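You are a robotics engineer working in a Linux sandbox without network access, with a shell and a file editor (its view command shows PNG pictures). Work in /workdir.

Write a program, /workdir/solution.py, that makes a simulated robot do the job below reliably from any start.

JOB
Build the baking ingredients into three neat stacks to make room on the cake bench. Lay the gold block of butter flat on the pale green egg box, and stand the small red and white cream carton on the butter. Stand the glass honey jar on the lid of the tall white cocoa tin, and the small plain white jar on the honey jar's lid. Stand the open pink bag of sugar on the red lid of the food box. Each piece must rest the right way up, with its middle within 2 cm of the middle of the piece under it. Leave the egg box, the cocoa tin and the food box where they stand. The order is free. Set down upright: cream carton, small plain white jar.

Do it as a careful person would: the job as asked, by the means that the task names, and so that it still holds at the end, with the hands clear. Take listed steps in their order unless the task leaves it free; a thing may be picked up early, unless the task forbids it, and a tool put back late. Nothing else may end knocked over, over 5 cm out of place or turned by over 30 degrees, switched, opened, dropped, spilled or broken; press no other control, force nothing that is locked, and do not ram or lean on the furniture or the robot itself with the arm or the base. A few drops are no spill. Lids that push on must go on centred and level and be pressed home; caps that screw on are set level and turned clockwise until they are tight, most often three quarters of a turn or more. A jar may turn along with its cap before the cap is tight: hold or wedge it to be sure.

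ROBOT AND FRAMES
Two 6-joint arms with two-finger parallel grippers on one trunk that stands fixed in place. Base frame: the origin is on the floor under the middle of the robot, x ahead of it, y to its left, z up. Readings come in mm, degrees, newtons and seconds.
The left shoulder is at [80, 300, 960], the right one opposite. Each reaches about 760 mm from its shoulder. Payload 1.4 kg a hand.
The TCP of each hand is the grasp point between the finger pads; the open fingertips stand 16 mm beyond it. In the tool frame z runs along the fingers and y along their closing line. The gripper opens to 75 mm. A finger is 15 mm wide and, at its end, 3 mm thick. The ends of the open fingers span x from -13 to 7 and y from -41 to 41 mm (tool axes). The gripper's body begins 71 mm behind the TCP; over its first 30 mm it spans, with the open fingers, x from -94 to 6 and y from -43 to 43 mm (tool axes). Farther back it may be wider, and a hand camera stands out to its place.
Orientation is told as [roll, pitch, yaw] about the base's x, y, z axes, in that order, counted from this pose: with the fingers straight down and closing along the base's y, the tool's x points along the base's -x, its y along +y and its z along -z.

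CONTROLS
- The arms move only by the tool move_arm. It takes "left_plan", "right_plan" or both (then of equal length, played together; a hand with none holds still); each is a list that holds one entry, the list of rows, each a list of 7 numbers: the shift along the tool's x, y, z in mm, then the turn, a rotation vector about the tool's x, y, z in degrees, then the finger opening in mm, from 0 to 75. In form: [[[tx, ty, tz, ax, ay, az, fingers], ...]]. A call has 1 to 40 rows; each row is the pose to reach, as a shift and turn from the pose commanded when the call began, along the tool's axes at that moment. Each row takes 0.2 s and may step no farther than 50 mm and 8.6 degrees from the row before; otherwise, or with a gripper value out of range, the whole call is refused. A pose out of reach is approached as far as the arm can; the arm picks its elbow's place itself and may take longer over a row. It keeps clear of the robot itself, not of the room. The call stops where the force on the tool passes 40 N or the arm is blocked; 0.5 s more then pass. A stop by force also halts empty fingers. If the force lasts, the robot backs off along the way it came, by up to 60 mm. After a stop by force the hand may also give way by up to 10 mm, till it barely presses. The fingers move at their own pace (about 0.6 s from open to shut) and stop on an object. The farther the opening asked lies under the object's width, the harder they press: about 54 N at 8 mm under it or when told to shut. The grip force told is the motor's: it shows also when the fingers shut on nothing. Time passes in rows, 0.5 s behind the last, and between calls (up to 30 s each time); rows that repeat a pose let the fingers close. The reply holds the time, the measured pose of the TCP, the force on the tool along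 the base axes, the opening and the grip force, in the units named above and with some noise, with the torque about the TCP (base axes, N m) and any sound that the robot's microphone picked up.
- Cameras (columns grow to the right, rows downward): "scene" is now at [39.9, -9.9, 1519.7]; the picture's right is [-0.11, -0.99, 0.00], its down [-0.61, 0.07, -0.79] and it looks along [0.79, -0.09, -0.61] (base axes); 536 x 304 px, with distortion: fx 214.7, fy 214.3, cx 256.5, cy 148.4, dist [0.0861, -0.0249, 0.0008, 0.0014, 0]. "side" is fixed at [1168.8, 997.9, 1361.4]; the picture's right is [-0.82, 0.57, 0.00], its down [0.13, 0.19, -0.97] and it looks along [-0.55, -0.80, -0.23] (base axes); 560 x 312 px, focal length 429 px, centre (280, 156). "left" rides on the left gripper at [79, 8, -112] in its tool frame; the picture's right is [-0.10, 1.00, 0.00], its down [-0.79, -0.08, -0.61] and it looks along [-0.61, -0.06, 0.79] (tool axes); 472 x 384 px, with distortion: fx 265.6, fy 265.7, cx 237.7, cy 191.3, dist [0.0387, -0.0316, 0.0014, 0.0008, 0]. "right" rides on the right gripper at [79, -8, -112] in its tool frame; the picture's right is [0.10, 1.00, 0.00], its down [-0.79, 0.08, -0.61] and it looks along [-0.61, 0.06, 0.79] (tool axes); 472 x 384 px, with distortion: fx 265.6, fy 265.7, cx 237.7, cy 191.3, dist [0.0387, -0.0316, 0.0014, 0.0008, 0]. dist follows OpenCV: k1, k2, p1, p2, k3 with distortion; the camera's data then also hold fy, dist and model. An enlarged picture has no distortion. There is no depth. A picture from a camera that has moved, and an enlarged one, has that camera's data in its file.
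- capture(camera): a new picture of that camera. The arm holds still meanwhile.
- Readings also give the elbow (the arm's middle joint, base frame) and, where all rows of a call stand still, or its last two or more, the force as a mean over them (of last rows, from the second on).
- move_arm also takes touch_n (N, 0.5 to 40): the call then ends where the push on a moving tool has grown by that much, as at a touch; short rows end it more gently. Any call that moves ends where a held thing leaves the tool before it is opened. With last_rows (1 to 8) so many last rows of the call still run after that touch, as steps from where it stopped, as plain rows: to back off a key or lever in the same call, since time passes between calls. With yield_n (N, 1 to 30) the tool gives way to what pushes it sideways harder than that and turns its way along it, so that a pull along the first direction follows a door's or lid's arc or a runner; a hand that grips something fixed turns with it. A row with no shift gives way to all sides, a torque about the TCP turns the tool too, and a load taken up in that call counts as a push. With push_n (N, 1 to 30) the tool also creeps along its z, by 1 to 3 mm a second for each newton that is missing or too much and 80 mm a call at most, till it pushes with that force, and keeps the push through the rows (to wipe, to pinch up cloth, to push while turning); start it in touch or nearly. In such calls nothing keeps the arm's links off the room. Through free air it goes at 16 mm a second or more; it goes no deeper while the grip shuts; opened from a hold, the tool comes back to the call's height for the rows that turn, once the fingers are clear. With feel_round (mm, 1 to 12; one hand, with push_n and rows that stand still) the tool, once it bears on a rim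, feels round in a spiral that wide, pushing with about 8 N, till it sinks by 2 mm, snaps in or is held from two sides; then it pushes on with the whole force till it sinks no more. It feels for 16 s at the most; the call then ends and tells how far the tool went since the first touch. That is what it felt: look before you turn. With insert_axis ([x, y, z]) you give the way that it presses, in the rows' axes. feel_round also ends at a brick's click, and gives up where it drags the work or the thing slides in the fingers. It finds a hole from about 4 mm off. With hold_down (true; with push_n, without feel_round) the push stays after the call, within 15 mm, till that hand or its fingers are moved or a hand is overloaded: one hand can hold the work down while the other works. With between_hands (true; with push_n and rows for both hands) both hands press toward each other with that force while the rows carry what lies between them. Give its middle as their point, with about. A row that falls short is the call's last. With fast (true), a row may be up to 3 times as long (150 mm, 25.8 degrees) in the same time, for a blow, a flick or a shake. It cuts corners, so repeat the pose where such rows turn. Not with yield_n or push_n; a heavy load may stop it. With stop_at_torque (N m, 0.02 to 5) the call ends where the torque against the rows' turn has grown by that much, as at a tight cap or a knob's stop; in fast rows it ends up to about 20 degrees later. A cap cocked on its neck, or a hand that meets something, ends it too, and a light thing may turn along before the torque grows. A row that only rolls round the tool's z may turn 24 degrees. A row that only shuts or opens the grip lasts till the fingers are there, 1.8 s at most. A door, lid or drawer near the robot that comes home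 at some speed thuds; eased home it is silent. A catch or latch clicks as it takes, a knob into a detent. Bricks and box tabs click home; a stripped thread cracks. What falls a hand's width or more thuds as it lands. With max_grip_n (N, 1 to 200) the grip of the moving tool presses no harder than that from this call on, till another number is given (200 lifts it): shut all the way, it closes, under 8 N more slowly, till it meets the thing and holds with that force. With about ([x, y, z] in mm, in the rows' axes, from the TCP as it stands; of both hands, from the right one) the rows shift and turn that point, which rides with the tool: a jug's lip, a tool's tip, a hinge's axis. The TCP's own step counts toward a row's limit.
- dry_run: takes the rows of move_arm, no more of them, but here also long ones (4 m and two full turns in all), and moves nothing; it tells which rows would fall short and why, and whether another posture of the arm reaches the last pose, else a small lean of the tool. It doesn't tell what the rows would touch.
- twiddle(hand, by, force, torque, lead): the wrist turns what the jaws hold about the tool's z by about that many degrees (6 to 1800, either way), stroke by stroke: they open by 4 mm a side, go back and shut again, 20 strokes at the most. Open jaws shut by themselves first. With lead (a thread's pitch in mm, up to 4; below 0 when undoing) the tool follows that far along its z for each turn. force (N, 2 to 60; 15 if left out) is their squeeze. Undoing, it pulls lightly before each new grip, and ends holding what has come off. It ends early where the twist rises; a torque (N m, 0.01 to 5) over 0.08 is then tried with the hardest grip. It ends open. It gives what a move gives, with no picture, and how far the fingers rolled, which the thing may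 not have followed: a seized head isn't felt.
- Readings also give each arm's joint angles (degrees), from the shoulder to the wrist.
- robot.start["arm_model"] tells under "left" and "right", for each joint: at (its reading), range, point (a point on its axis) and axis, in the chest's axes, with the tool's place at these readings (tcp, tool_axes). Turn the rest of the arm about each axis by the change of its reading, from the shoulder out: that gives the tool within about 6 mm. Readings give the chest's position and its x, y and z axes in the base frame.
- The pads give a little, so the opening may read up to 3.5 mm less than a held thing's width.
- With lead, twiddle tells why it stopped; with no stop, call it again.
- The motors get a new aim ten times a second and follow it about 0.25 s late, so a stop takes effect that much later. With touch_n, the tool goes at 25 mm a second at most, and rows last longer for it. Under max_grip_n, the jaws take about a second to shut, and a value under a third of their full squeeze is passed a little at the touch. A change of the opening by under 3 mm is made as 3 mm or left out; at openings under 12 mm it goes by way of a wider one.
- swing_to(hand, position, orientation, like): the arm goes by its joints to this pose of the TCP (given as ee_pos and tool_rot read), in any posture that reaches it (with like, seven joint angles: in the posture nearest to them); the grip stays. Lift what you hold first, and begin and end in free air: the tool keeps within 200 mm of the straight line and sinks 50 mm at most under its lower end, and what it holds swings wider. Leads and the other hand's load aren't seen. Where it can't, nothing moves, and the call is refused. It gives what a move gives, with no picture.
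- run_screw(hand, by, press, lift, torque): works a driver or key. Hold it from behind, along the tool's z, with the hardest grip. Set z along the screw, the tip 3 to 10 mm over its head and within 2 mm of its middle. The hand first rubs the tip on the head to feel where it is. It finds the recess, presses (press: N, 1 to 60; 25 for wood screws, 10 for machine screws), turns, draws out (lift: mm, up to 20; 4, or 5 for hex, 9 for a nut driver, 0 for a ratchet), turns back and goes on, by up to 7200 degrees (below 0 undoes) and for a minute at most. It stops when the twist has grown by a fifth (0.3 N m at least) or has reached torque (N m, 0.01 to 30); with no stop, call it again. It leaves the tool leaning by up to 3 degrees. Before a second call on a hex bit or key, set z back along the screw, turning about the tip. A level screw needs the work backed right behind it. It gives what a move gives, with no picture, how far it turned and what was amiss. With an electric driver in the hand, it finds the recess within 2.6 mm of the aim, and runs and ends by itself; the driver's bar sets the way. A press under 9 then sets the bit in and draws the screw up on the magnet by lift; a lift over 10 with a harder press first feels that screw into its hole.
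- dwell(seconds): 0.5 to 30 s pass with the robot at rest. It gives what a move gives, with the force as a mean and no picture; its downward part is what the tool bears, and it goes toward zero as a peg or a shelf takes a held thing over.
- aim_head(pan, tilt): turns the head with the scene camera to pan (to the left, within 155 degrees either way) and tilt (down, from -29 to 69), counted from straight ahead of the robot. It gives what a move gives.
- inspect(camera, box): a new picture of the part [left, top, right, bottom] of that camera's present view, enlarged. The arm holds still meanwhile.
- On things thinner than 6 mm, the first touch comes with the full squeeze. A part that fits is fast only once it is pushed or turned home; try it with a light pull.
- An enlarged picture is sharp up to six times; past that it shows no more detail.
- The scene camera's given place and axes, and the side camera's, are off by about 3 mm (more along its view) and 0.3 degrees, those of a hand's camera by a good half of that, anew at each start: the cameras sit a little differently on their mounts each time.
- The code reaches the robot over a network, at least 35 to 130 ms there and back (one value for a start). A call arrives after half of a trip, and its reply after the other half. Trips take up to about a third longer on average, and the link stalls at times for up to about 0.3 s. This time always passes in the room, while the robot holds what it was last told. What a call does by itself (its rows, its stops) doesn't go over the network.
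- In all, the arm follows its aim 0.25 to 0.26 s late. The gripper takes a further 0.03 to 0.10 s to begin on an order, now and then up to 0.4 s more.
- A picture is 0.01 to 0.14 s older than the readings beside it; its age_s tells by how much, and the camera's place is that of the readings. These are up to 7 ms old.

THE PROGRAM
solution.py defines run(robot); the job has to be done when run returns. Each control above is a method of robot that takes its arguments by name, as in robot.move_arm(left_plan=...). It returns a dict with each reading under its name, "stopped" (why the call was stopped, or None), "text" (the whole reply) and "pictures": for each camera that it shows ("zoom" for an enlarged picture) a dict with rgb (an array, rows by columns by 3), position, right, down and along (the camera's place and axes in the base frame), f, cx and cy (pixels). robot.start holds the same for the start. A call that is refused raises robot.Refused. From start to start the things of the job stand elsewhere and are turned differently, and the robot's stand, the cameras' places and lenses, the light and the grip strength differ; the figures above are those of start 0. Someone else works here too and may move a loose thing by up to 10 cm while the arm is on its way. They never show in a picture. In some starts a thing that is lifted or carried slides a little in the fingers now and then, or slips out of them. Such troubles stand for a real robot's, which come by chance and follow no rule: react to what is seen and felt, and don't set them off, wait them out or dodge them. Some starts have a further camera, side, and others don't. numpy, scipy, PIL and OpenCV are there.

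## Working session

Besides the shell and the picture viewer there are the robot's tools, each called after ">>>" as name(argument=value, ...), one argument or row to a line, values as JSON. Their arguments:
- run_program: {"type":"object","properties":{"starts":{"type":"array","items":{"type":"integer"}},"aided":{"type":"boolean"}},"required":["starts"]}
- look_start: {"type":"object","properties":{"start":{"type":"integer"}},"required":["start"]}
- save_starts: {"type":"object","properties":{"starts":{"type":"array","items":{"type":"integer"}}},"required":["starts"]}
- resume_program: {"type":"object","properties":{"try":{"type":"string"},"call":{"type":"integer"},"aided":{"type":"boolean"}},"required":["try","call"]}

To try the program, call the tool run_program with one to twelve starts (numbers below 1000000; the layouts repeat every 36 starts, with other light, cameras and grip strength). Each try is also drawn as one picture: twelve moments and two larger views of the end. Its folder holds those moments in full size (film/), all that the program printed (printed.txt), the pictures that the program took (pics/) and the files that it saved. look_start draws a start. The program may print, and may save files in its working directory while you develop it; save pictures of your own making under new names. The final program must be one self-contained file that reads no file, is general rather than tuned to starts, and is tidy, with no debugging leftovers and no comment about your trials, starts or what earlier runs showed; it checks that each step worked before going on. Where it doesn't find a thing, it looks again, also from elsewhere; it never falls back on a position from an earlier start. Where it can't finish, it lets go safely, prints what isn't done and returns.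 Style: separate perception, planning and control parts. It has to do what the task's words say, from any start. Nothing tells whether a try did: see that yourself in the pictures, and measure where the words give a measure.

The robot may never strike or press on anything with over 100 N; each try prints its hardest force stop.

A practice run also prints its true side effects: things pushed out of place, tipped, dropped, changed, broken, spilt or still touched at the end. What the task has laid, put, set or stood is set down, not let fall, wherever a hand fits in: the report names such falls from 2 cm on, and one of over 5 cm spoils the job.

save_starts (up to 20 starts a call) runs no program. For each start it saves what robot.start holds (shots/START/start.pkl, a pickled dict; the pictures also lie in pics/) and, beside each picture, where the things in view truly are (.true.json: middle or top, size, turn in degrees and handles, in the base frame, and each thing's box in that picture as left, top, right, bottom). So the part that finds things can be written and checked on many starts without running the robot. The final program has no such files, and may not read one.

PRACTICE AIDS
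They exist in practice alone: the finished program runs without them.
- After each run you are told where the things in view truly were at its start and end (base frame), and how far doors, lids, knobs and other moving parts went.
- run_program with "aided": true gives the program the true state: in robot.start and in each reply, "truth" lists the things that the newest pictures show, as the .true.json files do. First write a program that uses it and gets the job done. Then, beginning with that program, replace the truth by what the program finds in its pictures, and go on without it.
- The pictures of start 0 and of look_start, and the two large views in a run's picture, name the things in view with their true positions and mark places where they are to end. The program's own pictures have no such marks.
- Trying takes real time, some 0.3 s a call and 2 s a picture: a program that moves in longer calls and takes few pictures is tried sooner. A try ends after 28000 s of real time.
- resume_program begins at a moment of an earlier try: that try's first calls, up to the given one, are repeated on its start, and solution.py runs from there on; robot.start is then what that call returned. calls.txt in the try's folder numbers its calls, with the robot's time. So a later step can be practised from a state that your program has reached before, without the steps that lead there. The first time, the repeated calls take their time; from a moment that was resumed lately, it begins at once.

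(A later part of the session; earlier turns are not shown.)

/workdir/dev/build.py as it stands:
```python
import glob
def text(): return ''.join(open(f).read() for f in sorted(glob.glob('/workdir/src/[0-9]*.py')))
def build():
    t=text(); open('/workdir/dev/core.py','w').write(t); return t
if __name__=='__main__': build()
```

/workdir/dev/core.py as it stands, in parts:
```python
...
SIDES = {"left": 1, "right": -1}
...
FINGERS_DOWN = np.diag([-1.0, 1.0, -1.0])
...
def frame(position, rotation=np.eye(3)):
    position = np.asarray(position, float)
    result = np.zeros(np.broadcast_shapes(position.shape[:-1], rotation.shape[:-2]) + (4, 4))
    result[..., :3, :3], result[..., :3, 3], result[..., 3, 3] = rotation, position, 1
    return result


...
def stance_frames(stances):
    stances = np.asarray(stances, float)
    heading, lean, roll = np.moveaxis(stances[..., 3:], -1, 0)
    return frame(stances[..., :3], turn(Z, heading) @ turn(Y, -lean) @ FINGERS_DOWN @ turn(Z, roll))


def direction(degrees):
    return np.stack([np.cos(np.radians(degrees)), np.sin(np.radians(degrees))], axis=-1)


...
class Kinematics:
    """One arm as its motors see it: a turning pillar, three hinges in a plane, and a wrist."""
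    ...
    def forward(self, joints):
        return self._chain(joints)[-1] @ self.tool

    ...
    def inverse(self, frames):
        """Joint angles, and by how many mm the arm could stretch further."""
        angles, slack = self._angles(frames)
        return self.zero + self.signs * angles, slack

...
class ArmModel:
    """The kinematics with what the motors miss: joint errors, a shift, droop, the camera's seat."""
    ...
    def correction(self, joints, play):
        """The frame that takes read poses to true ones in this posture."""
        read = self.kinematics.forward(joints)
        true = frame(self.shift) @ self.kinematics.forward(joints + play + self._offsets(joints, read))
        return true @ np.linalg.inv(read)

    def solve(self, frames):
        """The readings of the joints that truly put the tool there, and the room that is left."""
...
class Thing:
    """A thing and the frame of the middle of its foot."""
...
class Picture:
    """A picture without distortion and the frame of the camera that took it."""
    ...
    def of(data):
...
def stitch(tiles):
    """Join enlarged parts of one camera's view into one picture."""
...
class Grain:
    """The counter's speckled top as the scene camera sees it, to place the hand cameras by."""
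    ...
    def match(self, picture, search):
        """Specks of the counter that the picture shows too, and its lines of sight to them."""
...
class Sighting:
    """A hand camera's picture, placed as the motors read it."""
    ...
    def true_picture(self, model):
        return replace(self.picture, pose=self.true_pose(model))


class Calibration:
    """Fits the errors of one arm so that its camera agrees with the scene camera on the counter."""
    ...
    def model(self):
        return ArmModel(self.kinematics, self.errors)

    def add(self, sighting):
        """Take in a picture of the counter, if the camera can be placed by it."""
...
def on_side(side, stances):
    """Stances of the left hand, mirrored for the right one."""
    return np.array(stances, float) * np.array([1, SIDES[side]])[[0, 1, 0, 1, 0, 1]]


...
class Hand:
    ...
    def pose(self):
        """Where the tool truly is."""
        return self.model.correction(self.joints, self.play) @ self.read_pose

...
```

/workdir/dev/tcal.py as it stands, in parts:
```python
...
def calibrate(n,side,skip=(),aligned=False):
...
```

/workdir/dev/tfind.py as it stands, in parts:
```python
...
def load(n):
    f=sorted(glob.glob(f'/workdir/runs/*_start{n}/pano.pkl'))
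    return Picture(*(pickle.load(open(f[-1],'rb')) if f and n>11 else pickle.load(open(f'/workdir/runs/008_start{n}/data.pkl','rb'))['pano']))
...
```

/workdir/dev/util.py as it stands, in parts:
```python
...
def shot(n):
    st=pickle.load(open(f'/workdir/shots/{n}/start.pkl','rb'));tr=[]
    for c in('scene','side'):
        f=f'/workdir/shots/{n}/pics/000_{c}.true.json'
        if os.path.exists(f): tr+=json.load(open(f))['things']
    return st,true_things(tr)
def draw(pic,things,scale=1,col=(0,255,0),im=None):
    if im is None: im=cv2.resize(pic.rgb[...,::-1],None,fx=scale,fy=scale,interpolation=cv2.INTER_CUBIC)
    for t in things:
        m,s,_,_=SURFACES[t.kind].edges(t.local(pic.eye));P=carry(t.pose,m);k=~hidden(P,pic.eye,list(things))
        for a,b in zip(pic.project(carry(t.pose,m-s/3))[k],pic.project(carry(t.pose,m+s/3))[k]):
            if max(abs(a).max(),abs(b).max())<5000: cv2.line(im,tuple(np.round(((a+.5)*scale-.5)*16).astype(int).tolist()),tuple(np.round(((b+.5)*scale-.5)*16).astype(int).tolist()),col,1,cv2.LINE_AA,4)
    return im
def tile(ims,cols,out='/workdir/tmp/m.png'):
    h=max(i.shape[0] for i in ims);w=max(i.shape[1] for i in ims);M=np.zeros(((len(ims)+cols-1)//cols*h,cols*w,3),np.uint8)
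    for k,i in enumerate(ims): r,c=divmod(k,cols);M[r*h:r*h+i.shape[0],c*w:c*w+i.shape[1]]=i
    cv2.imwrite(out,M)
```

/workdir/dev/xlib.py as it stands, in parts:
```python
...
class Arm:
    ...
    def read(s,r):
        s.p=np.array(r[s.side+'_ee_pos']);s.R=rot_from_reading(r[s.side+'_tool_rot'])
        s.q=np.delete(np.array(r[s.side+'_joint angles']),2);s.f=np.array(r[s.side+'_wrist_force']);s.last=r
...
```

```bash
cd /workdir; grep -n '' runs/010_start7/log.txt | sed -n '1,24p' | cut -c1-200; awk '/^\[ 164.8/,/^\[ 201.3/' runs/010_start7/log.txt | cut -c1-190 | head -30; ls runs/010_start7/pics | head -100 | tr '\n' ' '
```

```text
1:[   4.6 #1]   go 3 42.0 l at[ 129.2  517.4 1029.3] err[ 0.8  2.6  0.7  0.2 -0.4  0.6] lag[0. 0. 0. 0. 0. 0.] open 74.9 f[ 0.  -4.8 -4.1]
2:[   9.1 #2]   go 3 42.0 r at[ 129.9 -517.  1029.4] err[ 0.1 -3.   0.6 -0.3 -0.6 -0.4] lag[0. 0. 0. 0. 0. 0.] open 74.9 f[-1.6  2.5 -2.9]
3:[  15.9 #9]   go 1 42.0 l at[ 269.4  279.7 1070.5] err[ 0.6  0.3 -0.5  0.9 -0.1 -0.4] lag[0. 0. 0. 0. 0. 0.] open 74.9 f[-0.1 -0.1  2. ]
4:[  21.1 #12]   go 1 42.0 l at[ 259.6  181.4 1245.6] err[ 0.4 -1.4  4.4 -0.6 -0.7 -0.6] lag[0. 0. 0. 0. 0. 0.] open 74.9 f[-1.6 -1.1 -2.8]
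5:[  25.4 #15]   go 1 42.0 l at[ 486.1  196.8 1165.6] err[ 3.9  3.2  4.4 -0.2 -1.1 -0.2] lag[0. 0. 0. 0. 0. 0.] open 74.9 f[-3.  -0.2 -1.9]
6:[  32.7 #18]   go 1 42.0 l at[ 379.7  248.1 1129.9] err[ 0.3  1.9  0.1 -0.   0.3  0.6] lag[0. 0. 0. 0. 0. 0.] open 74.9 f[-3.3 -0.3 -4.4]
7:[  39.3 #21]   go 1 42.0 l at[ 517.5  168.1 1146.5] err[ 2.5  1.9 -1.5 -0.5  0.3  0.1] lag[0. 0. 0. 0. 0. 0.] open 74.9 f[-3.6 -0.3 -2.3]
8:[  44.4 #24]   go 1 42.0 l at[ 479.5  279.8 1201.9] err[ 0.5  0.2 -1.9  0.1  0.4  0.5] lag[0. 0. 0. 0. 0. 0.] open 74.9 f[-4.   1.  -4.2]
9:[  48.5 #27]   go 1 42.0 l at[ 441.7  379.4 1207.4] err[-1.7  0.6  2.6 -0.3 -0.7  0.2] lag[0. 0. 0. 0. 0. 0.] open 74.9 f[1.4 0.  2. ]
10:[  56.0 #30]   go 1 42.0 l at[ 132.9  519.7 1032.8] err[-2.9  0.3 -2.8 -0.8  0.9 -0.1] lag[0. 0. 0. 0. 0. 0.] open 74.9 f[1.2 0.6 1.5]
11:[  62.2 #31]   go 1 42.0 r at[ 268.3 -281.4 1070.3] err[ 1.7  1.4 -0.3 -0.7 -0.5  0.4] lag[0. 0. 0. 0. 0. 0.] open 74.9 f[ 0.6 -1.   1.5]
12:[  66.7 #34]   go 1 42.0 r at[ 260.2 -181.4 1245.3] err[-0.2  1.4  4.7  0.8 -0.4  0.7] lag[0. 0. 0. 0. 0. 0.] open 74.9 f[-0.6 -0.2 -2.2]
13:[  70.7 #37]   go 1 42.0 r at[ 486.6 -198.8 1168.7] err[ 3.4 -1.2  1.3  0.1 -0.6  0.2] lag[0. 0. 0. 0. 0. 0.] open 74.9 f[-2.3  1.3  1.3]
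14:      ! right hand out of reach, approached as far as the arm can row 23 (row 23: joint 4 at its end (1 is at the shoulder); short by 4.0 mm and 4.0 degrees)
15:[  78.0 #40]   go 1 42.0 r at[ 389.1 -246.2 1132.7] err[-9.1 -3.8 -2.7  2.1  4.  -6.6] lag[0. 0. 0. 0. 0. 0.] open 74.9 f[2.5 0.6 3. ]
16:      ! right hand out of reach, approached as far as the arm can row 20 (row 20: the arm can't take that pose from this posture; short by 3.0 mm and 1.0 degrees)
17:[  84.2 #43]   go 1 42.0 r at[ 512.8 -149.6 1150.1] err[  7.2 -20.4  -5.1   3.4   4.5  -6.6] lag[0. 0. 0. 0. 0. 0.] open 74.9 f[-3.6  0.5 -1. ]
18:[  89.2 #46]   go 1 42.0 r at[ 479.5 -261.2 1202.5] err[  0.5 -18.8  -2.5   2.5   3.8  -7. ] lag[0. 0. 0. 0. 0. 0.] open 74.9 f[ 4.1 -1.1  6.3]
19:[  93.0 #49]   go 1 42.0 r at[ 454.9 -363.9 1214.7] err[-14.9 -16.1  -4.7   2.9   2.9  -6.5] lag[0. 0. 0. 0. 0. 0.] open 74.9 f[1.1 0.3 0.2]
20:[ 100.1 #52]   go 1 42.0 r at[ 175.7 -545.3 1027.4] err[-45.7  25.3   2.6   2.9   4.3  -6.6] lag[0. 0. 0. 0. 0. 0.] open 74.9 f[-0.5  1.8 -1.3]
21:[ 100.1 #58] SEEN food  0.84 [3.5 0.  0. ]0d | egg b 0.35 [ 2.5 -1.4  0. ]-0d | cream 0.38 [ 2.  -2.2  0. ]1d | bag o 0.28 [ 2.2 -2.1  0. ]1d | butte 0.67 [ 2.9 -1.   0. ]1d | cocoa 0.50 [ 4.4 -1.5
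22:[ 100.1 #58] MOVE butter:left grip[26.  0. 80.] pick[423.9  37.  936.    1.1] place[ 592.5  162.6 1006.   -36. ] cost 3.0
23:[ 114.1 #59]   go 2 42.0 l at[343.2  39.1 949.1] err[ 1.9 -3.6  0.8 -0.7 -0.2 -0.1] lag[0. 0. 0. 0. 0. 0.] open 74.9 f[-1.7  3.1 -0.3]
24:[ 115.0 #60]   go 1 10.0 l at[346.1  34.4 951.2] err[-1.   1.1 -1.3 -0.1 -0.  -0.2] lag[ 1.9 -3.6  0.8 -0.7 -0.2 -0.1] open 74.9 f[-1.9  1.3  0.9]
[ 164.8 #96]   go 2 42.0 l at[ 133.3  518.6 1029.8] err[-3.3  1.4  0.2 -0.2  0.4  0.2] lag[0. 0. 0. 0. 0. 0.] open 74.9 f[-0.2 -3.4 -2.5]
[ 164.8 #100] SEEN food  0.84 [3.5 0.  0. ]0d | egg b 0.22 [ 2.5 -1.4  0. ]-0d | cream 0.41 [ 2.  -2.2  0. ]1d | bag o 0.27 [ 2.2 -2.1  0. ]1d | butte 0.52 [ 2.1 -0.3  0. ]1d | cocoa 0.50 [ 
[ 164.8 #100] MOVE honey jar:right grip[91.  0. 75.] pick[ 411.6 -166.5 1001.    18. ] place[ 600.4 -233.5 1129.5    6. ] cost 0.0
[ 174.1 #101]   go 2 42.0 r at[ 342.8 -200.6 1019.2] err[-4.8 10.2  2.5  3.1  3.5 -5.4] lag[0. 0. 0. 0. 0. 0.] open 74.9 f[-0.3 -0.8  1.6]
[ 175.1 #102]   go 1 10.0 r at[ 337.1 -187.7 1013.6] err[ 1.  -2.7  8.1 -0.4 -0.  -1.1] lag[-4.8 10.2  2.5  3.1  3.5 -5.4] open 74.9 f[-0.6 -0.8 -2.2]
[ 176.0 #103]   go 1 10.0 r at[ 338.5 -190.  1025. ] err[-0.5 -0.4 -3.3 -0.3  0.2 -0.2] lag[-3.8  7.5 10.7  2.7  3.5 -6.6] open 74.9 f[-0.9 -1.6 -1.7]
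[ 177.0 #104]   go 1 10.0 r at[ 338.7 -190.  1023.8] err[-0.6 -0.3 -2.1 -0.1  0.1  0.2] lag[-4.2  7.2  7.4  2.3  3.7 -6.7] open 74.9 f[-0.2 -0.7  0.1]
[ 177.9 #105]   go 1 10.0 r at[ 338.8 -190.1 1023.2] err[-0.7 -0.3 -1.5 -0.1  0.1  0.2] lag[-4.9  6.8  5.3  2.2  3.8 -6.5] open 74.9 f[ 1.9 -0.8  2. ]
[ 177.9 #105]  settled r at[ 338.8 -190.1 1023.2] err[-0.7 -0.3 -1.5 -0.1  0.1  0.2] lag[-4.9  6.8  5.3  2.2  3.8 -6.5] open 74.9 f[ 1.9 -0.8  2. ]
[ 177.9 #107] SEEN honey 0.08 [ 3.6 -2.6  0. ]
[ 179.6 #108]   go 1 10.0 r at[ 351.4 -185.5 1016.5] err[ 1.4 -1.2  1.   0.2 -0.4  0.3] lag[-4.9  6.8  5.3  2.2  3.8 -6.5] open 74.9 f[-0.9 -0.4  1.5]
[ 180.5 #109]   go 1 10.0 r at[ 352.4 -184.7 1017.6] err[ 0.4 -2.  -0.  -0.  -0.1 -0.2] lag[-3.5  5.7  6.3  2.4  3.4 -6.2] open 74.9 f[-1.3  0.6  0.9]
[ 181.5 #110]   go 1 10.0 r at[ 353.4 -186.5 1018.1] err[-0.6 -0.1 -0.6 -0.1  0.1 -0. ] lag[-3.1  3.7  6.3  2.4  3.2 -6.4] open 74.9 f[0.1 1.  1.3]
[ 181.5 #110]  settled r at[ 353.4 -186.5 1018.1] err[-0.6 -0.1 -0.6 -0.1  0.1 -0. ] lag[-3.1  3.7  6.3  2.4  3.2 -6.4] open 74.9 f[0.1 1.  1.3]
[ 184.2 #111]   go 1 10.0 r at[ 408.9 -164.6  998.7] err[ 2.6 -3.   2.3  0.1 -0.5 -0.2] lag[-3.1  3.7  6.3  2.4  3.2 -6.4] open 74.9 f[-3.1 -1.4 -0.7]
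[ 185.2 #112]   go 1 10.0 r at[ 412.4 -164.6 1003.3] err[-0.8 -3.  -2.3 -0.1 -0.  -0. ] lag[-0.5  0.7  8.6  2.5  2.8 -6.6] open 74.9 f[0.2 0.8 0.9]
[ 186.2 #113]   go 1 10.0 r at[ 414.3 -167.6 1004.3] err[-2.7 -0.  -3.3 -0.2  0.3  0.2] lag[-1.3 -2.3  6.4  2.3  2.8 -6.6] open 74.9 f[1.7 2.1 1. ]
[ 187.1 #114]   go 1 10.0 r at[ 412.7 -167.8 1000.8] err[-1.1  0.2  0.2  0.2  0.3 -0.1] lag[-4.  -2.3  3.1  2.1  3.1 -6.4] open 74.9 f[ 0.3  0.5 -0.3]
[ 187.1 #114]  settled r at[ 412.7 -167.8 1000.8] err[-1.1  0.2  0.2  0.2  0.3 -0.1] lag[-4.  -2.3  3.1  2.1  3.1 -6.4] open 74.9 f[ 0.3  0.5 -0.3]
[ 190.5 #115]  fingers (0.0,) {'max_grip_n': 50} r at[ 412.6 -167.8 1000.7] err[-1.   0.2  0.3  0.2  0.2 -0.1] lag[-4.  -2.3  3.1  2.1  3.1 -6.4] open 0.0 f[1.1 1.1 1.1] 44.3
Trouble: the right hand does not hold the honey jar.
[ 192.2 #116]  fingers (75.0,) {} r at[ 412.6 -167.9 1000.6] err[-1.   0.3  0.4  0.2  0.2 -0.1] lag[-4.  -2.3  3.1  2.1  3.1 -6.4] open 74.9 f[ 1.   0.8 -0.8] 0.1
[ 194.4 #117]   go 1 10.0 r at[ 378.2 -182.9 1014.2] err[-3.4  3.4 -2.8 -0.2  0.9  0. ] lag[-4.  -2.3  3.1  2.1  3.1 -6.4] open 74.9 f[2.1 1.2 1.3]
[ 201.3 #118]   go 3 42.0 r at[ 171.4 -547.1 1026.9] err[-41.4  27.1   3.1   0.7   1.3  -0.7] lag[-4.  -2.3  3.1  2.1  3.1 -6.4] open 74.9 f[-0.9  1.8 -0.6]
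000_left.json 000_left.png 000_right.json 000_right.png 000_scene.json 000_scene.png 000_side.json 000_side.png 004_zoom.json 004_zoom.png 005_zoom.json 005_zoom.png 006_zoom.json 006_zoom.png 007_zoom.json 007_zoom.png 008_zoom.json 008_zoom.png 009_zoom.json 009_zoom.png 013_left.json 013_left.png 017_left.json 017_left.png 021_left.json 021_left.png 025_left.json 025_left.png 029_left.json 029_left.png 033_left.json 033_left.png 037_left.json 037_left.png 043_right.json 043_right.png 047_right.json 047_right.png 050_right.json 050_right.png 054_right.json 054_right.png 058_right.json 058_right.png 062_right.json 062_right.png 065_right.json 065_right.png 068_zoom.json 068_zoom.png 069_zoom.json 069_zoom.png 070_zoom.json 070_zoom.png 071_zoom.json 071_zoom.png 072_zoom.json 072_zoom.png 073_zoom.json 073_zoom.png 077_zoom.json 077_zoom.png 078_left.json 078_left.png 092_left.json 092_left.png 093_scene.json 093_scene.png 097_left.json 097_left.png 098_scene.json 098_scene.png 102_left.json 102_left.png 103_scene.json 103_scene.png 118_zoom.json 118_zoom.png 119_zoom.json 119_zoom.png 120_zoom.json 120_zoom.png 121_zoom.json 121_zoom.png 128_zoom.json 128_zoom.png 129_right.json 129_right.png 143_zoom.json 143_zoom.png 144_zoom.json 144_zoom.png 145_zoom.json 145_zoom.png 146_zoom.json 146_zoom.png 151_zoom.json 151_zoom.png 152_right.json 152_right.png 
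```

```bash
cd /workdir; awk '/^\[ 295.7/,/^\[ 317.9/' runs/010_start5/log.txt | cut -c1-190 | head -34;  awk '/^\[ 135.0/,/^\[ 164.7/' runs/010_start5/log.txt | cut -c1-190 | head -44
```

```text
[ 295.7 #212]  fingers (0.0,) {'max_grip_n': 50} r at[ 530.5 -219.9 1003.5] err[-0.6 -1.3 -2.5 -0.1  0.3 -0.2] lag[-4.1  1.8 -8.6  0.2 -0.6  0.1] open 57.6 f[-2.1 -1.6  0.7] 50.4
      truth honey jar: [534.0, -218.0, 958.0] -> [528.0, -219.0, 960.0] foot 909.0 yaw 8.0 tilt 4
[ 297.6 #215]   go 1 10.0 r at[ 527.9 -221.4 1005.6] err[ 2.   0.2 25.4  0.5 -3.6 -0. ] lag[-4.1  1.8 -8.6  0.2 -0.6  0.1] open 57.6 f[ 3.2 -0.3 -5. ]
      truth honey jar: [528.0, -219.0, 960.0] -> [522.0, -220.0, 960.0] foot 909.0 yaw 8.0 tilt 5
[ 298.6 #216]   go 1 10.0 r at[ 523.2 -221.4 1006.8] err[ 6.7  0.1 24.2  0.7 -4.5 -0.1] lag[-2.1  1.9 16.8  0.7 -4.2  0.1] open 57.6 f[ 1.1  0.  -7.7]
      truth honey jar: [522.0, -220.0, 960.0] -> [527.0, -219.0, 967.0] foot 917.0 yaw 8.0 tilt 3
[ 299.6 #217]   go 1 10.0 r at[ 526.6 -221.2 1013.6] err[ 3.3 -0.  17.4  0.4 -2.8 -0. ] lag[ 4.6  2.1 35.   1.4 -8.7 -0.1] open 57.6 f[ 0.8 -1.2 -7.5]
      truth honey jar: [527.0, -219.0, 967.0] -> [529.0, -218.0, 970.0] foot 920.0 yaw 8.0 tilt 3
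[ 300.5 #218]   go 1 10.0 r at[ 528.5 -220.8 1016.9] err[ 1.4 -0.5 14.1  0.1 -2.1  0.1] lag[ 7.9  2.1 35.   1.8 -9.  -0.1] open 57.6 f[-2.5 -0.6 -5.5]
[ 301.5 #219]   go 1 10.0 r at[ 529.  -220.6 1017.7] err[ 0.8 -0.6 13.3  0.  -2.   0.1] lag[ 9.2  1.6 35.   1.9 -9.  -0. ] open 57.6 f[-3.  -1.2 -6.5]
[ 302.4 #220]   go 1 10.0 r at[ 529.5 -220.8 1018.7] err[ 0.3 -0.4 12.3  0.  -1.8  0. ] lag[10.1  1.  35.   1.9 -9.   0.1] open 57.6 f[-3.  -0.1 -6.6]
[ 303.4 #221]   go 1 10.0 r at[ 529.5 -221.3 1018.9] err[ 0.4  0.1 12.1 -0.  -1.8  0. ] lag[10.4  0.6 35.   1.9 -9.   0.1] open 57.6 f[-3.8  0.3 -6.3]
[ 303.4 #221]  settled r at[ 529.5 -221.3 1018.9] err[ 0.4  0.1 12.1 -0.  -1.8  0. ] lag[10.4  0.6 35.   1.9 -9.   0.1] open 57.6 f[-3.8  0.3 -6.3]
      truth honey jar: [530.0, -219.0, 972.0] -> [565.0, -307.0, 944.0] foot 902.0 yaw 27.0 tilt 90
      truth small jar: [530.0, -330.0, 943.0] -> [513.0, -340.0, 943.0] foot 910.0 yaw -89.0 tilt 0
      ! stopped stopped in row 8 (right hand): the held thing left the tool; the commanded pose is now the measured one
Trouble: the right arm stopped: stopped in row 8 (right hand): the held thing left the tool; the commanded pose is now the measured one.
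[ 308.8 #225]  fingers (75.0,) {} r at[ 542.4 -220.8 1182.8] err[ -0.4  -9.3 -26.   -2.    8.2  -1.4] lag[0. 0. 0. 0. 0. 0.] open 75.0 f[0.1 0.3 0.7] 0.0
[ 311.0 #226]   go 1 10.0 r at[ 507.9 -236.4 1167.5] err[-3.7 -2.1 -0.4 -0.3  0.3 -0. ] lag[0. 0. 0. 0. 0. 0.] open 75.0 f[2.8 0.7 1.5]
[ 317.9 #227]   go 1 42.0 r at[ 130.6 -518.5 1029.6] err[-0.6 -1.5  0.4 -0.1  0.  -0.1] lag[0. 0. 0. 0. 0. 0.] open 75.0 f[ 0.   1.6 -2.9]
[ 135.0 #82]  fingers (0.0,) {'max_grip_n': 30} l at[501.4  23.  935.4] err[-0.5 -0.5  0.6  0.1  0.1 -0.1] lag[ 0.3  3.5 -6.1  0.6  0.4  0.6] open 61.8 f[-1.7  1.7 -0.6] 30.6
      truth butter: [504.0, 29.0, 930.0] -> [499.0, 33.0, 934.0] foot 910.0 yaw 2.0 tilt 4
[ 136.9 #85]   go 1 10.0 l at[497.   26.9 939.1] err[ 3.8 -4.4 26.9 -2.1 -2.5 -0.1] lag[ 0.3  3.5 -6.1  0.6  0.4  0.6] open 61.8 f[ 2.2 -1.4 -4. ]
      truth butter: [499.0, 33.0, 934.0] -> [500.0, 33.0, 952.0] foot 929.0 yaw 2.0 tilt 3
[ 137.9 #86]   go 1 10.0 l at[497.2  26.2 957.7] err[ 3.6 -3.7  8.3 -1.3 -1.7 -0.1] lag[ 4.1 -0.9 20.9 -1.5 -2.2  0.5] open 61.8 f[ 0.   0.8 -5.1]
      truth butter: [500.0, 33.0, 952.0] -> [503.0, 30.0, 958.0] foot 937.0 yaw 1.0 tilt 1
[ 138.8 #87]   go 1 10.0 l at[500.7  23.7 964.3] err[ 0.2 -1.2  1.7 -0.5 -0.3  0.1] lag[ 7.7 -4.6 29.2 -2.8 -3.9  0.4] open 61.8 f[-1.2  1.3 -4.8]
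[ 138.8 #87]  settled l at[500.7  23.7 964.3] err[ 0.2 -1.2  1.7 -0.5 -0.3  0.1] lag[ 7.7 -4.6 29.2 -2.8 -3.9  0.4] open 61.8 f[-1.2  1.3 -4.8]
      truth butter: [503.0, 30.0, 958.0] -> [636.0, 127.0, 1031.0] foot 1010.0 yaw 24.0 tilt 1
[ 144.6 #90]   go 3 24.0 l at[ 634.1  125.7 1038. ] err[-4.   7.8 -2.   1.  -0.3  0.2] lag[ 7.7 -4.6 29.2 -2.8 -3.9  0.4] open 61.8 f[ 7.6 -4.5 -1. ]
      truth butter: [636.0, 127.0, 1031.0] -> [631.0, 134.0, 1025.0] foot 1004.0 yaw 24.0 tilt 1
[ 145.6 #91]   go 1 10.0 l at[ 629.9  132.1 1031. ] err[ 0.3  1.3  5.   0.2 -0.4  0.3] lag[ 3.8  3.1 27.2 -1.8 -4.1  0.6] open 61.8 f[ 6.7 -5.  -1.4]
      truth butter: [631.0, 134.0, 1025.0] -> [632.0, 135.0, 1027.0] foot 1006.0 yaw 24.0 tilt 1
[ 146.5 #92]   go 1 10.0 l at[ 630.3  133.2 1033.7] err[-0.1  0.3  2.3  0.  -0.4  0.2] lag[ 4.1  4.4 32.2 -1.6 -4.6  0.9] open 61.8 f[ 3.5 -1.9 -3. ]
[ 147.5 #93]   go 1 10.0 l at[ 630.2  133.4 1034.1] err[-0.1  0.   1.9 -0.  -0.3  0.2] lag[ 3.9  4.7 34.5 -1.6 -4.9  1.2] open 61.8 f[ 0.3 -0.4 -4.4]
[ 147.5 #93]  settled l at[ 630.2  133.4 1034.1] err[-0.1  0.   1.9 -0.  -0.3  0.2] lag[ 3.9  4.7 34.5 -1.6 -4.9  1.2] open 61.8 f[ 0.3 -0.4 -4.4]
      truth butter: [632.0, 135.0, 1028.0] -> [632.0, 136.0, 1017.0] foot 997.0 yaw 24.0 tilt 0
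[ 149.0 #96]   go 1 10.0 l at[ 630.1  133.6 1023.6] err[ 0.  -0.2 -3.6  0.1  0.   0.3] lag[ 3.9  4.7 34.5 -1.6 -4.9  1.2] open 61.8 f[11.8 -6.2 -0.8]
      truth butter: [632.0, 136.0, 1017.0] -> [631.0, 136.0, 1014.0] foot 994.0 yaw 24.0 tilt 0
[ 149.9 #97]   go 1 10.0 l at[ 629.3  134.2 1020.4] err[ 0.8 -0.8 -3.4  0.1  0.   0.3] lag[ 3.9  4.6 34.5 -1.6 -4.9  1.3] open 61.8 f[ 5.6 -4.2 -1.3]
[ 150.9 #98]   go 1 10.0 l at[ 629.3  135.8 1020.6] err[ 0.9 -2.3 -6.6  0.   0.1 -0.2] lag[ 4.4  4.2 34.5 -1.5 -4.9  1.5] open 61.8 f[-1.9  0.4 -3. ]
      truth butter: [631.0, 137.0, 1014.0] -> [632.0, 136.0, 1016.0] foot 996.0 yaw 24.0 tilt 0
[ 151.9 #99]   go 1 10.0 l at[ 630.3  135.  1022.3] err[ -0.2  -1.6 -11.3   0.3   0.6  -0.1] lag[ 4.8  3.  34.5 -1.5 -4.9  1.4] open 61.8 f[ 3.3 -2.8 -0.5]
[ 151.9 #99]  lowered True l at[ 630.3  135.  1022.3] err[ -0.2  -1.6 -11.3   0.3   0.6  -0.1] lag[ 4.8  3.  34.5 -1.5 -4.9  1.4] open 61.8 f[ 3.3 -2.8 -0.5]
      truth butter: [632.0, 136.0, 1016.0] -> [625.0, 138.0, 1004.0] foot 980.0 yaw 24.0 tilt 3
[ 152.9 #100]   go 1 10.0 l at[ 624.1  137.  1009.6] err[ 6.2 -2.  12.8 -1.1 -2.7  0.2] lag[0. 0. 0. 0. 0. 0.] open 61.8 f[-6.   3.6 -2.8]
      truth butter: [625.0, 138.0, 1004.0] -> [625.0, 138.0, 1000.0] foot 980.0 yaw 24.0 tilt 0
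      ! left hand out of reach, approached as far as the arm can row 1 (row 1: the arm can't take that pose from this posture; short by 0.0 mm and 3.0 degrees)
[ 154.7 #101]  fingers (75.0,) {} l at[ 623.8  137.1 1009. ] err[ 6.6 -2.1 13.3 -1.1 -2.7  0.2] lag[0. 0. 0. 0. 0. 0.] open 74.7 f[-0.3 -0.1  0.5] 0.0
[ 158.0 #102]   go 1 10.0 l at[ 567.3  104.8 1047.4] err[-5.6 -0.3  2.3 -0.9 -3.4  0.7] lag[0. 0. 0. 0. 0. 0.] open 74.7 f[ 5.4 -2.3  0.1]
[ 164.7 #103]   go 2 42.0 l at[ 133.9  522.9 1061.9] err[ -3.9  -2.9 -31.9  -1.4  -3.1   0.2] lag[0. 0. 0. 0. 0. 0.] open 74.7 f[-0.1 -1.8 -3.2]
```

```bash
cd /workdir/dev; cat > tre.py <<'E'
from util import *
def pic_of(f):
    d=json.load(open(f));d['rgb']=cv2.imread(f[:-5]+'.png')[...,::-1];return d
def sightings(run,n,side,count=7):
    st,T=shot(n);K=Kinematics(st['arm_model'][side],frame(st['chest position'],np.array(st['chest axes']).T))
    p0=Picture.of(st['pictures'][side]);R=Rotation.from_euler('xyz',st[side+'_tool_rot'],degrees=True).as_matrix()@FINGERS_DOWN
    seat=np.linalg.inv(p0.pose)@frame(st[side+'_ee_pos'],R);out=[]
    for f in sorted(glob.glob(f'{run}/pics/*_{side}.json'))[1:1+count]:
        p=Picture.of(pic_of(f));out.append(Sighting(p,K.inverse(p.pose@seat)[0],np.zeros(6)))
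    return K,out
def pano(run):
    fs=sorted(glob.glob(f'{run}/pics/*_zoom.json'));ns=[int(os.path.basename(f)[:3]) for f in fs];k=next((i for i in range(1,len(ns)) if ns[i]!=ns[i-1]+1),len(ns))
    return stitch([Picture.of(pic_of(f)) for f in fs[:k]])
if __name__=='__main__':
    run,n,side=sys.argv[1],int(sys.argv[2]),sys.argv[3];K,S=sightings(run,n,side);cal=Calibration(K,Grain(pano(run)))
    for s in S:
        m=[len(cal.grain.match(s.true_picture(cal.model),r)[0]) for r in (25,65,100)];cal.add(s);print(m,len(cal.fixes),cal.errors[[0,1,2,3,4,5,12,13,14]])
    tile([s.picture.rgb[::2,::2,::-1] for s in S],4)
E
python3 -c "import json;print(json.load(open('/workdir/runs/010_start7/pics/043_right.json')).keys())"; timeout 200 python3 tre.py /workdir/runs/010_start7 7 right; python3 - <<'E'
import sys; sys.path.insert(0,'/workdir/dev')
from tcal import *
for side in SIDES:
    cal,_=calibrate(7,side);print(side,len(cal.fixes),cal.errors[[0,1,2,3,4,5,12,13,14]])
E
```

```text
dict_keys(['position', 'right', 'down', 'along', 'f', 'cx', 'cy', 'fy', 'dist', 'model', 'age_s'])
[9, 11, 15] 0 [0. 0. 0. 0. 0. 0. 0. 0. 0.]
[8, 20, 21] 0 [0. 0. 0. 0. 0. 0. 0. 0. 0.]
[16, 55, 89] 1 [-0.22 -0.22 -0.22 -3.25  0.38  2.09 -9.49 -1.63  0.59]
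[214, 221, 213] 2 [ 0.09 -0.25 -0.38 -3.13  0.76  1.93 -9.71 -2.03 -0.63]
[187, 185, 183] 3 [ 0.46 -1.14  0.15 -2.92  1.06  2.29 -5.62 -4.57  0.34]
[51, 53, 51] 4 [ 0.43 -1.37  0.4  -2.9   0.99  2.31 -3.63 -3.09 -0.98]
[27, 26, 28] 4 [ 0.43 -1.37  0.4  -2.9   0.99  2.31 -3.63 -3.09 -0.98]
left 7 [ 0.    0.08 -0.64 -0.31  0.38  1.96 -2.16 -1.3  -3.38]
right 4 [ 0.45 -0.14 -0.16 -3.39  1.07  2.34 -9.25 -3.34 -0.17]
```

View /workdir/tmp/m.png

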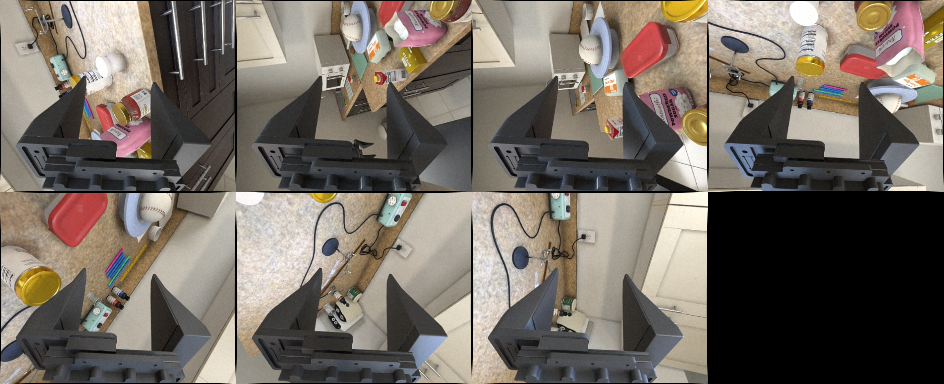

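```bash
cd /workdir/dev; python3 - <<'E'
from tre import *
run='/workdir/runs/010_start7'
ims=[cv2.imread(f'{run}/pics/{n}.png') for n in ('128_zoom','129_right')]+[cv2.imread(f'{run}/film/'+f) for f in sorted(os.listdir(run+'/film'))[3:5]]
print(sorted(os.listdir(run+'/film')))
tile(ims,2,'/workdir/tmp/m2.png')
from tcal import *
for n in range(12):
  out=[]
  for side in SIDES:
    cal,_=calibrate(n,side);out.append(f'{side} {len(cal.fixes)} {cal.errors[[0,1,2,3,4,5,12,13,14]].round(1)}')
  print(n,*out)
E
```

```text
['00_0s.png', '01_26s.png', '02_50s.png', '03_89s.png', '04_127s.png', '05_142s.png', '06_184s.png', '07_235s.png', '08_297s.png', '09_417s.png', '10_515s.png', '11_629s.png']
0 left 7 [ 0.7  0.3 -1.1 -0.5  1.8 -0.9 -1.2 -1.5 -5.6] right 7 [ 0.5  0.1 -0.5  0.7  1.8 -1.5  5.8  2.5 -4.5]
1 left 7 [ 0.3 -0.  -0.3  0.2  0.6 -0.3 -7.8 -1.3 -2.8] right 7 [ -0.4   0.1   0.3  -1.3  -1.9  -2.2 -12.3  -3.6   0.3]
2 left 6 [ 1.6 -0.3 -0.1  1.5  3.6 -3.3  7.2  4.8 -4.7] right 7 [-0.  -0.1 -0.1 -0.1  0.7  3.3 -2.6  9.1 -3.1]
3 left 7 [  0.    0.2  -0.7  -3.4   0.7  -0.1 -15.9   2.2  -1.7] right 7 [ 0.7  0.5 -0.5  3.1  1.5 -0.6 13.9 -2.1 -2.1]
4 left 7 [ 1.7 -0.  -1.1  0.3  4.4 -2.4  2.8 -2.8 -5.8] right 7 [-0.3 -0.  -0.3 -0.7 -0.7  0.4  0.4 -0.7 -2.4]
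5 left 6 [ -0.4   0.1  -0.4  -2.3  -0.8   1.6 -17.   -2.2   0.2] right 7 [  0.3   0.2  -0.7  -2.1   0.8  -0.3 -16.4  -4.2  -0.8]
6 left 6 [ 0.1  0.1 -0.4  1.8 -0.6  0.5  9.2  1.5 -4.4] right 6 [-0.1  0.4 -0.6 -1.4 -0.4  3.1 -4.8 -4.5 -0.9]
7 left 7 [ 0.   0.1 -0.6 -0.3  0.4  2.  -2.2 -1.3 -3.4] right 4 [ 0.5 -0.1 -0.2 -3.4  1.1  2.3 -9.3 -3.3 -0.2]
8 left 7 [ 0.3 -0.4  0.6 -0.7  0.2 -2.1 -4.8  1.4 -0.8] right 7 [ 0.1  0.   0.5  4.3  0.  -1.4 13.1  3.1 -3.3]
9 left 7 [ 0.5  0.  -0.1 -1.8  1.5  4.  -7.8  5.4 -0.3] right 7 [ 0.7 -0.1 -0.4 -1.1  1.7 -1.8 -3.7  6.5 -3.1]
10 left 7 [ 0.5 -0.  -0.3  1.1  0.7  0.9  0.9  3.7 -3.7] right 7 [ 0.3 -0.2  0.2 -0.8  1.9 -1.6 -6.2  7.6 -0.7]
11 left 7 [ 0.4  0.3 -0.5  2.2  0.8  1.   7.   1.8 -4. ] right 6 [ 0.4 -0.1  0.2  3.1  0.4 -2.5 12.9  1.6 -4.2]
```

View /workdir/tmp/m2.png

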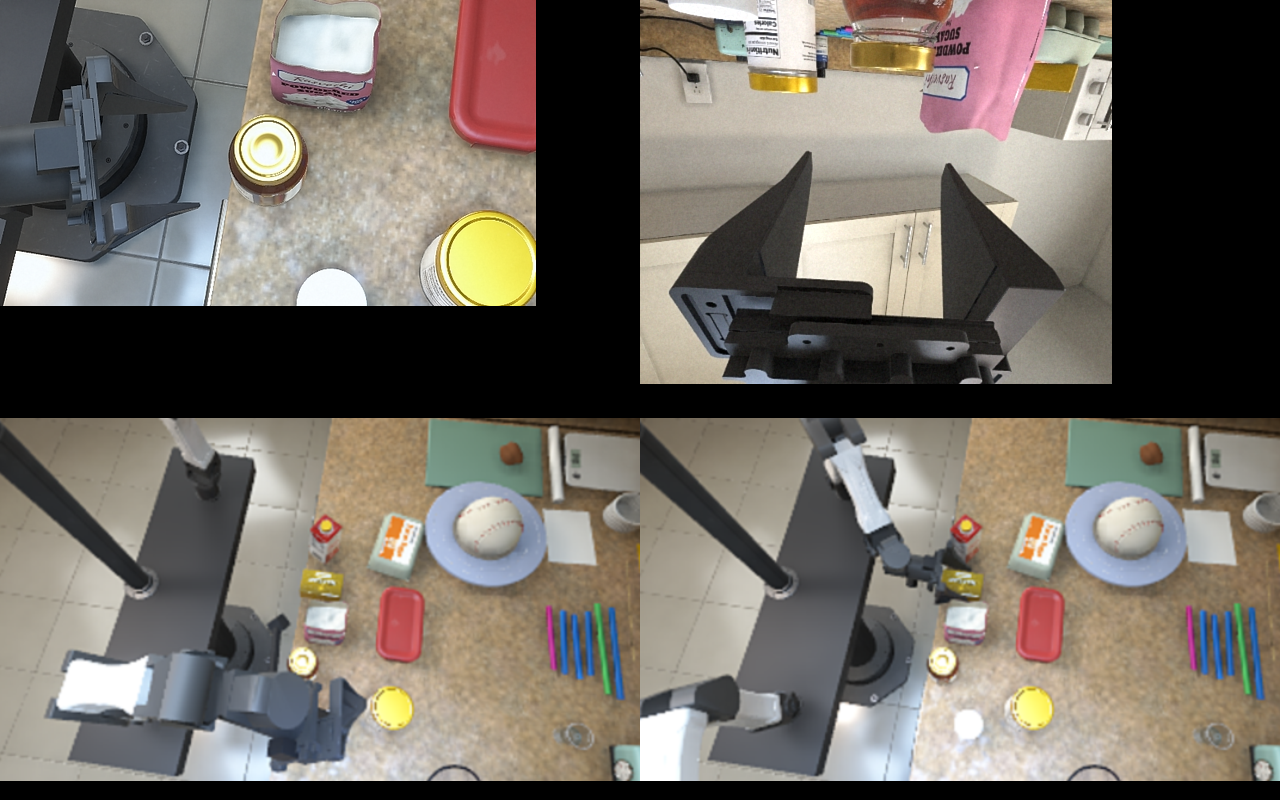

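```bash
cd /workdir/dev; python3 - <<'E'
from tre import *
run='/workdir/runs/010_start7'
K,S=sightings(run,7,'right',8);cal=Calibration(K,Grain(pano(run)))
for s in S[:7]: cal.add(s)
s=S[7];read=K.forward(s.joints);print(s.joints,read[:3,3],(cal.model.correction(s.joints,0)@read)[:3,3])
import tcal
c2,_=tcal.calibrate(7,'right');print((c2.model.correction(s.joints,0)@read)[:3,3])
st,T=shot(7)
T=[Thing(t.kind,frame([3,-1.5,0])@t.pose) for t in T.values()]
ims=[draw(x.true_picture(cal.model),T) for x in (S[7],S[3],S[0],S[4])]
tile(ims,2)
print([x.joints for x in S])
E
```

```text
[ 20.81 -43.51 144.18   6.91  91.64  -0.17] [ 347.46 -195.79 1050.57] [ 344.33 -197.31 1063.67]
[ 342.64 -196.28 1064.74]
[array([ 44.79, -30.58, 120.49,  67.59, 135.29, -29.2 ]), array([ 60.81, -37.58,  94.39,  62.06, 117.94, -75.64]), array([   6.91,  -12.27,  107.13,   18.67,   59.34, -102.41]), array([ 8.9 ,  8.04, 53.59, 87.23, 87.1 , -8.96]), array([ 2.58, 41.29, 13.74, 84.19, 54.88, 50.97]), array([ 1.75, 18.29, 33.54, 81.98, 97.64, 74.18]), array([-27.63,  -9.59,  93.69,  23.13,  56.28,  82.95]), array([ 20.81, -43.51, 144.18,   6.91,  91.64,  -0.17])]
```

View /workdir/tmp/m.png

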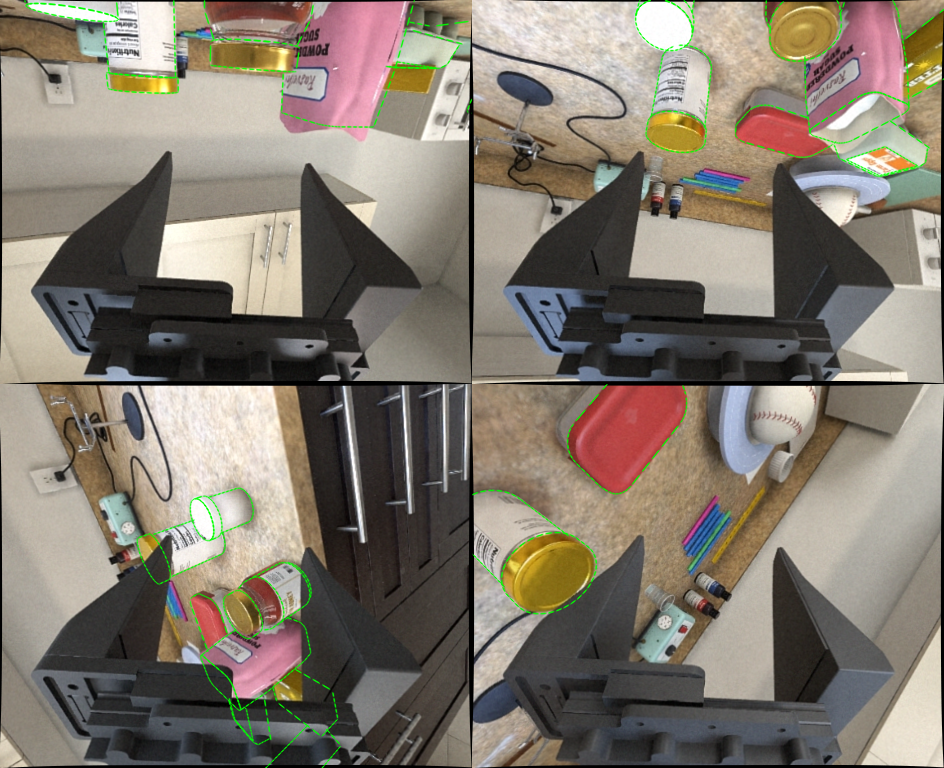

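```bash
cd /workdir/dev; python3 - <<'E'
from tre import *
run='/workdir/runs/010_start7'
K,S=sightings(run,7,'right',8);G=Grain(pano(run));rng=np.random.default_rng(0)
for trial in range(8):
    cal=Calibration(K,G);prev=ArmModel(K).solve(stance_frames(on_side('right',PARKED)))[0];o=[]
    for s in S[:7]:
        s.play=np.clip(prev-s.joints,-ArmModel.PLAY,ArmModel.PLAY) if trial==0 else rng.choice([-1,1],6)*ArmModel.PLAY;prev=s.joints
        cal.add(s);o.append(f'{len(cal.fixes)}:{cal.errors[3]:.1f}')
    s=S[7];print(o,(cal.model.correction(s.joints,0)@K.forward(s.joints))[:3,3])
for s,l in zip(S,range(7)): print(K.forward(s.joints)[:3,3])
E
```

```text
['0:0.0', '0:0.0', '1:-2.8', '2:-3.4', '2:-3.4', '2:-3.4', '2:-3.4'] [ 337.3  -189.13 1028.32]
['0:0.0', '0:0.0', '1:-1.8', '2:-2.2', '2:-2.2', '2:-2.2', '2:-2.2'] [ 339.07 -195.81 1035.14]
['0:0.0', '0:0.0', '1:-6.1', '2:-3.0', '2:-3.0', '2:-3.0', '2:-3.0'] [ 335.46 -192.   1021.7 ]
['0:0.0', '0:0.0', '1:-2.9', '2:-3.2', '2:-3.2', '2:-3.2', '2:-3.2'] [ 337.58 -190.37 1027.63]
['0:0.0', '0:0.0', '1:-2.9', '2:-2.1', '2:-2.1', '2:-2.1', '2:-2.1'] [ 340.05 -191.67 1022.  ]
['0:0.0', '0:0.0', '1:-4.1', '2:-3.2', '2:-3.2', '2:-3.2', '2:-3.2'] [ 333.74 -189.99 1024.72]
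['0:0.0', '0:0.0', '1:-1.2', '2:-1.8', '2:-1.8', '2:-1.8', '2:-1.8'] [ 345.14 -191.68 1033.12]
['1:-4.2', '2:-3.8', '3:-3.3', '4:-3.4', '5:-3.3', '6:-3.3', '6:-3.3'] [ 342.82 -196.42 1064.69]
[ 269.02 -280.03 1070.52]
[ 259.2  -179.93 1246.89]
[ 486.84 -199.84 1170.2 ]
[ 386.87 -247.04 1162.33]
[ 517.89 -155.51 1185.69]
[ 485.65 -267.03 1231.34]
[ 466.45 -367.54 1244.25]
```

```bash
cd /workdir/dev; cat > /tmp/v.py <<'E'
import sys; sys.path.insert(0,'/workdir/dev')
from tcal import *
rng=np.random.default_rng(0)
for n in map(int,sys.argv[1:]):
  for side in SIDES:
    cal,sg=calibrate(n,side);M=cal.model;M0=ArmModel(cal.kinematics);G=cal.grain;c=lambda p,r:len(G.match(p,r)[0])
    wide=[c(s.true_picture(M0),65) for s in sg];true=[c(s.true_picture(M),20) for s in sg]
    def wrong(s):
        p=s.true_picture(M);return replace(p,pose=frame(np.r_[direction(rng.uniform(0,360))*90,0])@p.pose)
    print(n,side[0],'wide',wide,'true20',true,'junk65',[c(wrong(s),65) for s in sg],'junk20',[c(wrong(s),20) for s in sg],'junk5',[c(wrong(s),5) for s in sg],flush=True)
E
export OMP_NUM_THREADS=1 OPENBLAS_NUM_THREADS=1; (timeout 570 python3 /tmp/v.py $(seq 0 5) > /tmp/a.txt 2>&1 &  sleep 2; timeout 570 python3 /tmp/v.py $(seq 6 11) > /tmp/b.txt 2>&1; wait); cat /tmp/a.txt /tmp/b.txt | tr -d ','
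```

```text
0 l wide [82 104 74 171 149 125 83] true20 [96 170 82 185 177 136 90] junk65 [7 27 23 10 7 10 7] junk20 [10 9 8 9 8 5 0] junk5 [0 8 0 0 0 0 0]
0 r wide [83 115 80 187 133 299 226] true20 [94 108 90 194 143 320 219] junk65 [14 32 13 32 8 7 7] junk20 [10 10 14 8 6 9 8] junk5 [0 0 0 8 0 0 6]
1 l wide [83 162 168 93 169 107 39] true20 [87 177 166 94 159 105 38] junk65 [8 16 14 9 27 112 5] junk20 [9 9 14 6 5 0 0] junk5 [0 0 0 0 9 0 0]
1 r wide [124 109 76 307 242 290 100] true20 [135 98 88 299 268 280 119] junk65 [10 9 57 9 8 22 8] junk20 [7 9 7 7 9 8 7] junk5 [0 0 7 0 0 0 0]
2 l wide [111 56 60 111 113 139 64] true20 [140 68 143 151 152 129 56] junk65 [11 9 10 9 9 9 6] junk20 [7 8 9 9 6 0 0] junk5 [0 0 0 0 0 0 0]
2 r wide [88 53 27 167 157 81 40] true20 [103 133 45 172 166 95 39] junk65 [8 12 9 12 7 5 0] junk20 [6 9 10 9 6 0 0] junk5 [0 0 0 0 7 0 0]
3 l wide [89 17 9 95 45 131 58] true20 [138 84 80 160 173 152 72] junk65 [8 16 20 21 13 10 11] junk20 [7 12 11 8 8 0 0] junk5 [0 0 0 0 0 0 0]
3 r wide [170 19 18 250 133 418 266] true20 [182 119 39 200 176 444 291] junk65 [10 8 45 8 9 7 10] junk20 [9 24 8 6 7 7 7] junk5 [0 0 0 0 0 0 0]
4 l wide [83 232 148 116 160 119 64] true20 [140 311 185 138 158 133 54] junk65 [8 8 13 7 29 6 51] junk20 [9 7 8 6 8 0 5] junk5 [0 0 0 0 9 0 0]
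4 r wide [157 126 27 241 233 365 176] true20 [154 133 63 237 241 346 190] junk65 [8 10 9 12 10 7 9] junk20 [8 12 7 9 9 8 7] junk5 [0 0 6 0 0 0 0]
5 l wide [121 20 41 107 70 80 11] true20 [146 180 166 130 133 89 16] junk65 [8 19 6 8 7 9 16] junk20 [7 8 7 6 7 0 0] junk5 [0 0 0 0 0 0 0]
5 r wide [83 27 30 127 130 253 160] true20 [102 127 44 214 174 313 198] junk65 [9 16 23 12 12 14 8] junk20 [7 7 8 10 7 8 5] junk5 [0 0 0 0 0 0 0]
6 l wide [126 22 94 233 160 104 70] true20 [113 27 98 207 173 118 74] junk65 [7 12 9 9 7 11 11] junk20 [9 9 9 9 6 6 0] junk5 [0 8 0 0 0 0 0]
6 r wide [140 48 17 295 106 323 213] true20 [175 120 19 359 129 412 282] junk65 [11 39 10 38 9 6 6] junk20 [10 8 8 10 6 10 7] junk5 [0 0 0 0 0 0 0]
7 l wide [111 36 170 107 141 112 43] true20 [124 90 184 124 150 109 37] junk65 [8 22 21 8 26 124 9] junk20 [8 8 8 7 10 5 0] junk5 [0 0 5 0 0 0 0]
7 r wide [17 22 71 46 194 27 9] true20 [92 21 163 167 245 45 18] junk65 [8 50 38 12 8 7 4] junk20 [6 7 8 7 8 0 0] junk5 [0 0 0 0 0 0 0]
8 l wide [153 175 146 149 135 145 75] true20 [141 147 140 154 141 124 59] junk65 [14 10 9 8 9 10 8] junk20 [8 9 8 9 9 0 0] junk5 [0 0 0 0 0 0 0]
8 r wide [57 10 20 91 57 218 124] true20 [115 108 47 268 233 349 206] junk65 [8 8 9 8 19 38 7] junk20 [11 8 10 9 7 6 6] junk5 [0 0 0 0 0 0 0]
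9 l wide [25 17 87 152 156 101 73] true20 [108 121 120 190 162 107 73] junk65 [9 8 20 12 11 18 6] junk20 [8 9 8 8 9 0 0] junk5 [0 0 0 0 0 0 0]
9 r wide [112 30 24 211 108 123 62] true20 [124 72 37 226 130 140 65] junk65 [8 9 15 9 9 7 5] junk20 [10 8 8 8 7 0 0] junk5 [0 0 0 0 0 0 0]
10 l wide [130 276 136 181 198 121 69] true20 [129 264 140 173 208 111 66] junk65 [8 8 9 11 20 6 43] junk20 [9 10 8 8 7 6 0] junk5 [0 0 0 0 0 0 0]
10 r wide [171 75 25 274 172 340 215] true20 [189 88 41 289 188 361 205] junk65 [8 12 7 13 10 7 10] junk20 [9 11 11 7 7 8 8] junk5 [9 0 0 0 0 0 0]
11 l wide [120 33 49 153 148 73 40] true20 [113 132 106 148 176 87 49] junk65 [11 15 9 8 8 16 47] junk20 [6 9 10 8 8 0 0] junk5 [0 14 0 0 0 0 0]
11 r wide [98 9 17 162 126 243 181] true20 [116 96 26 285 189 256 178] junk65 [6 14 12 9 12 8 8] junk20 [6 8 6 8 6 6 0] junk5 [0 7 0 0 0 0 0]
```

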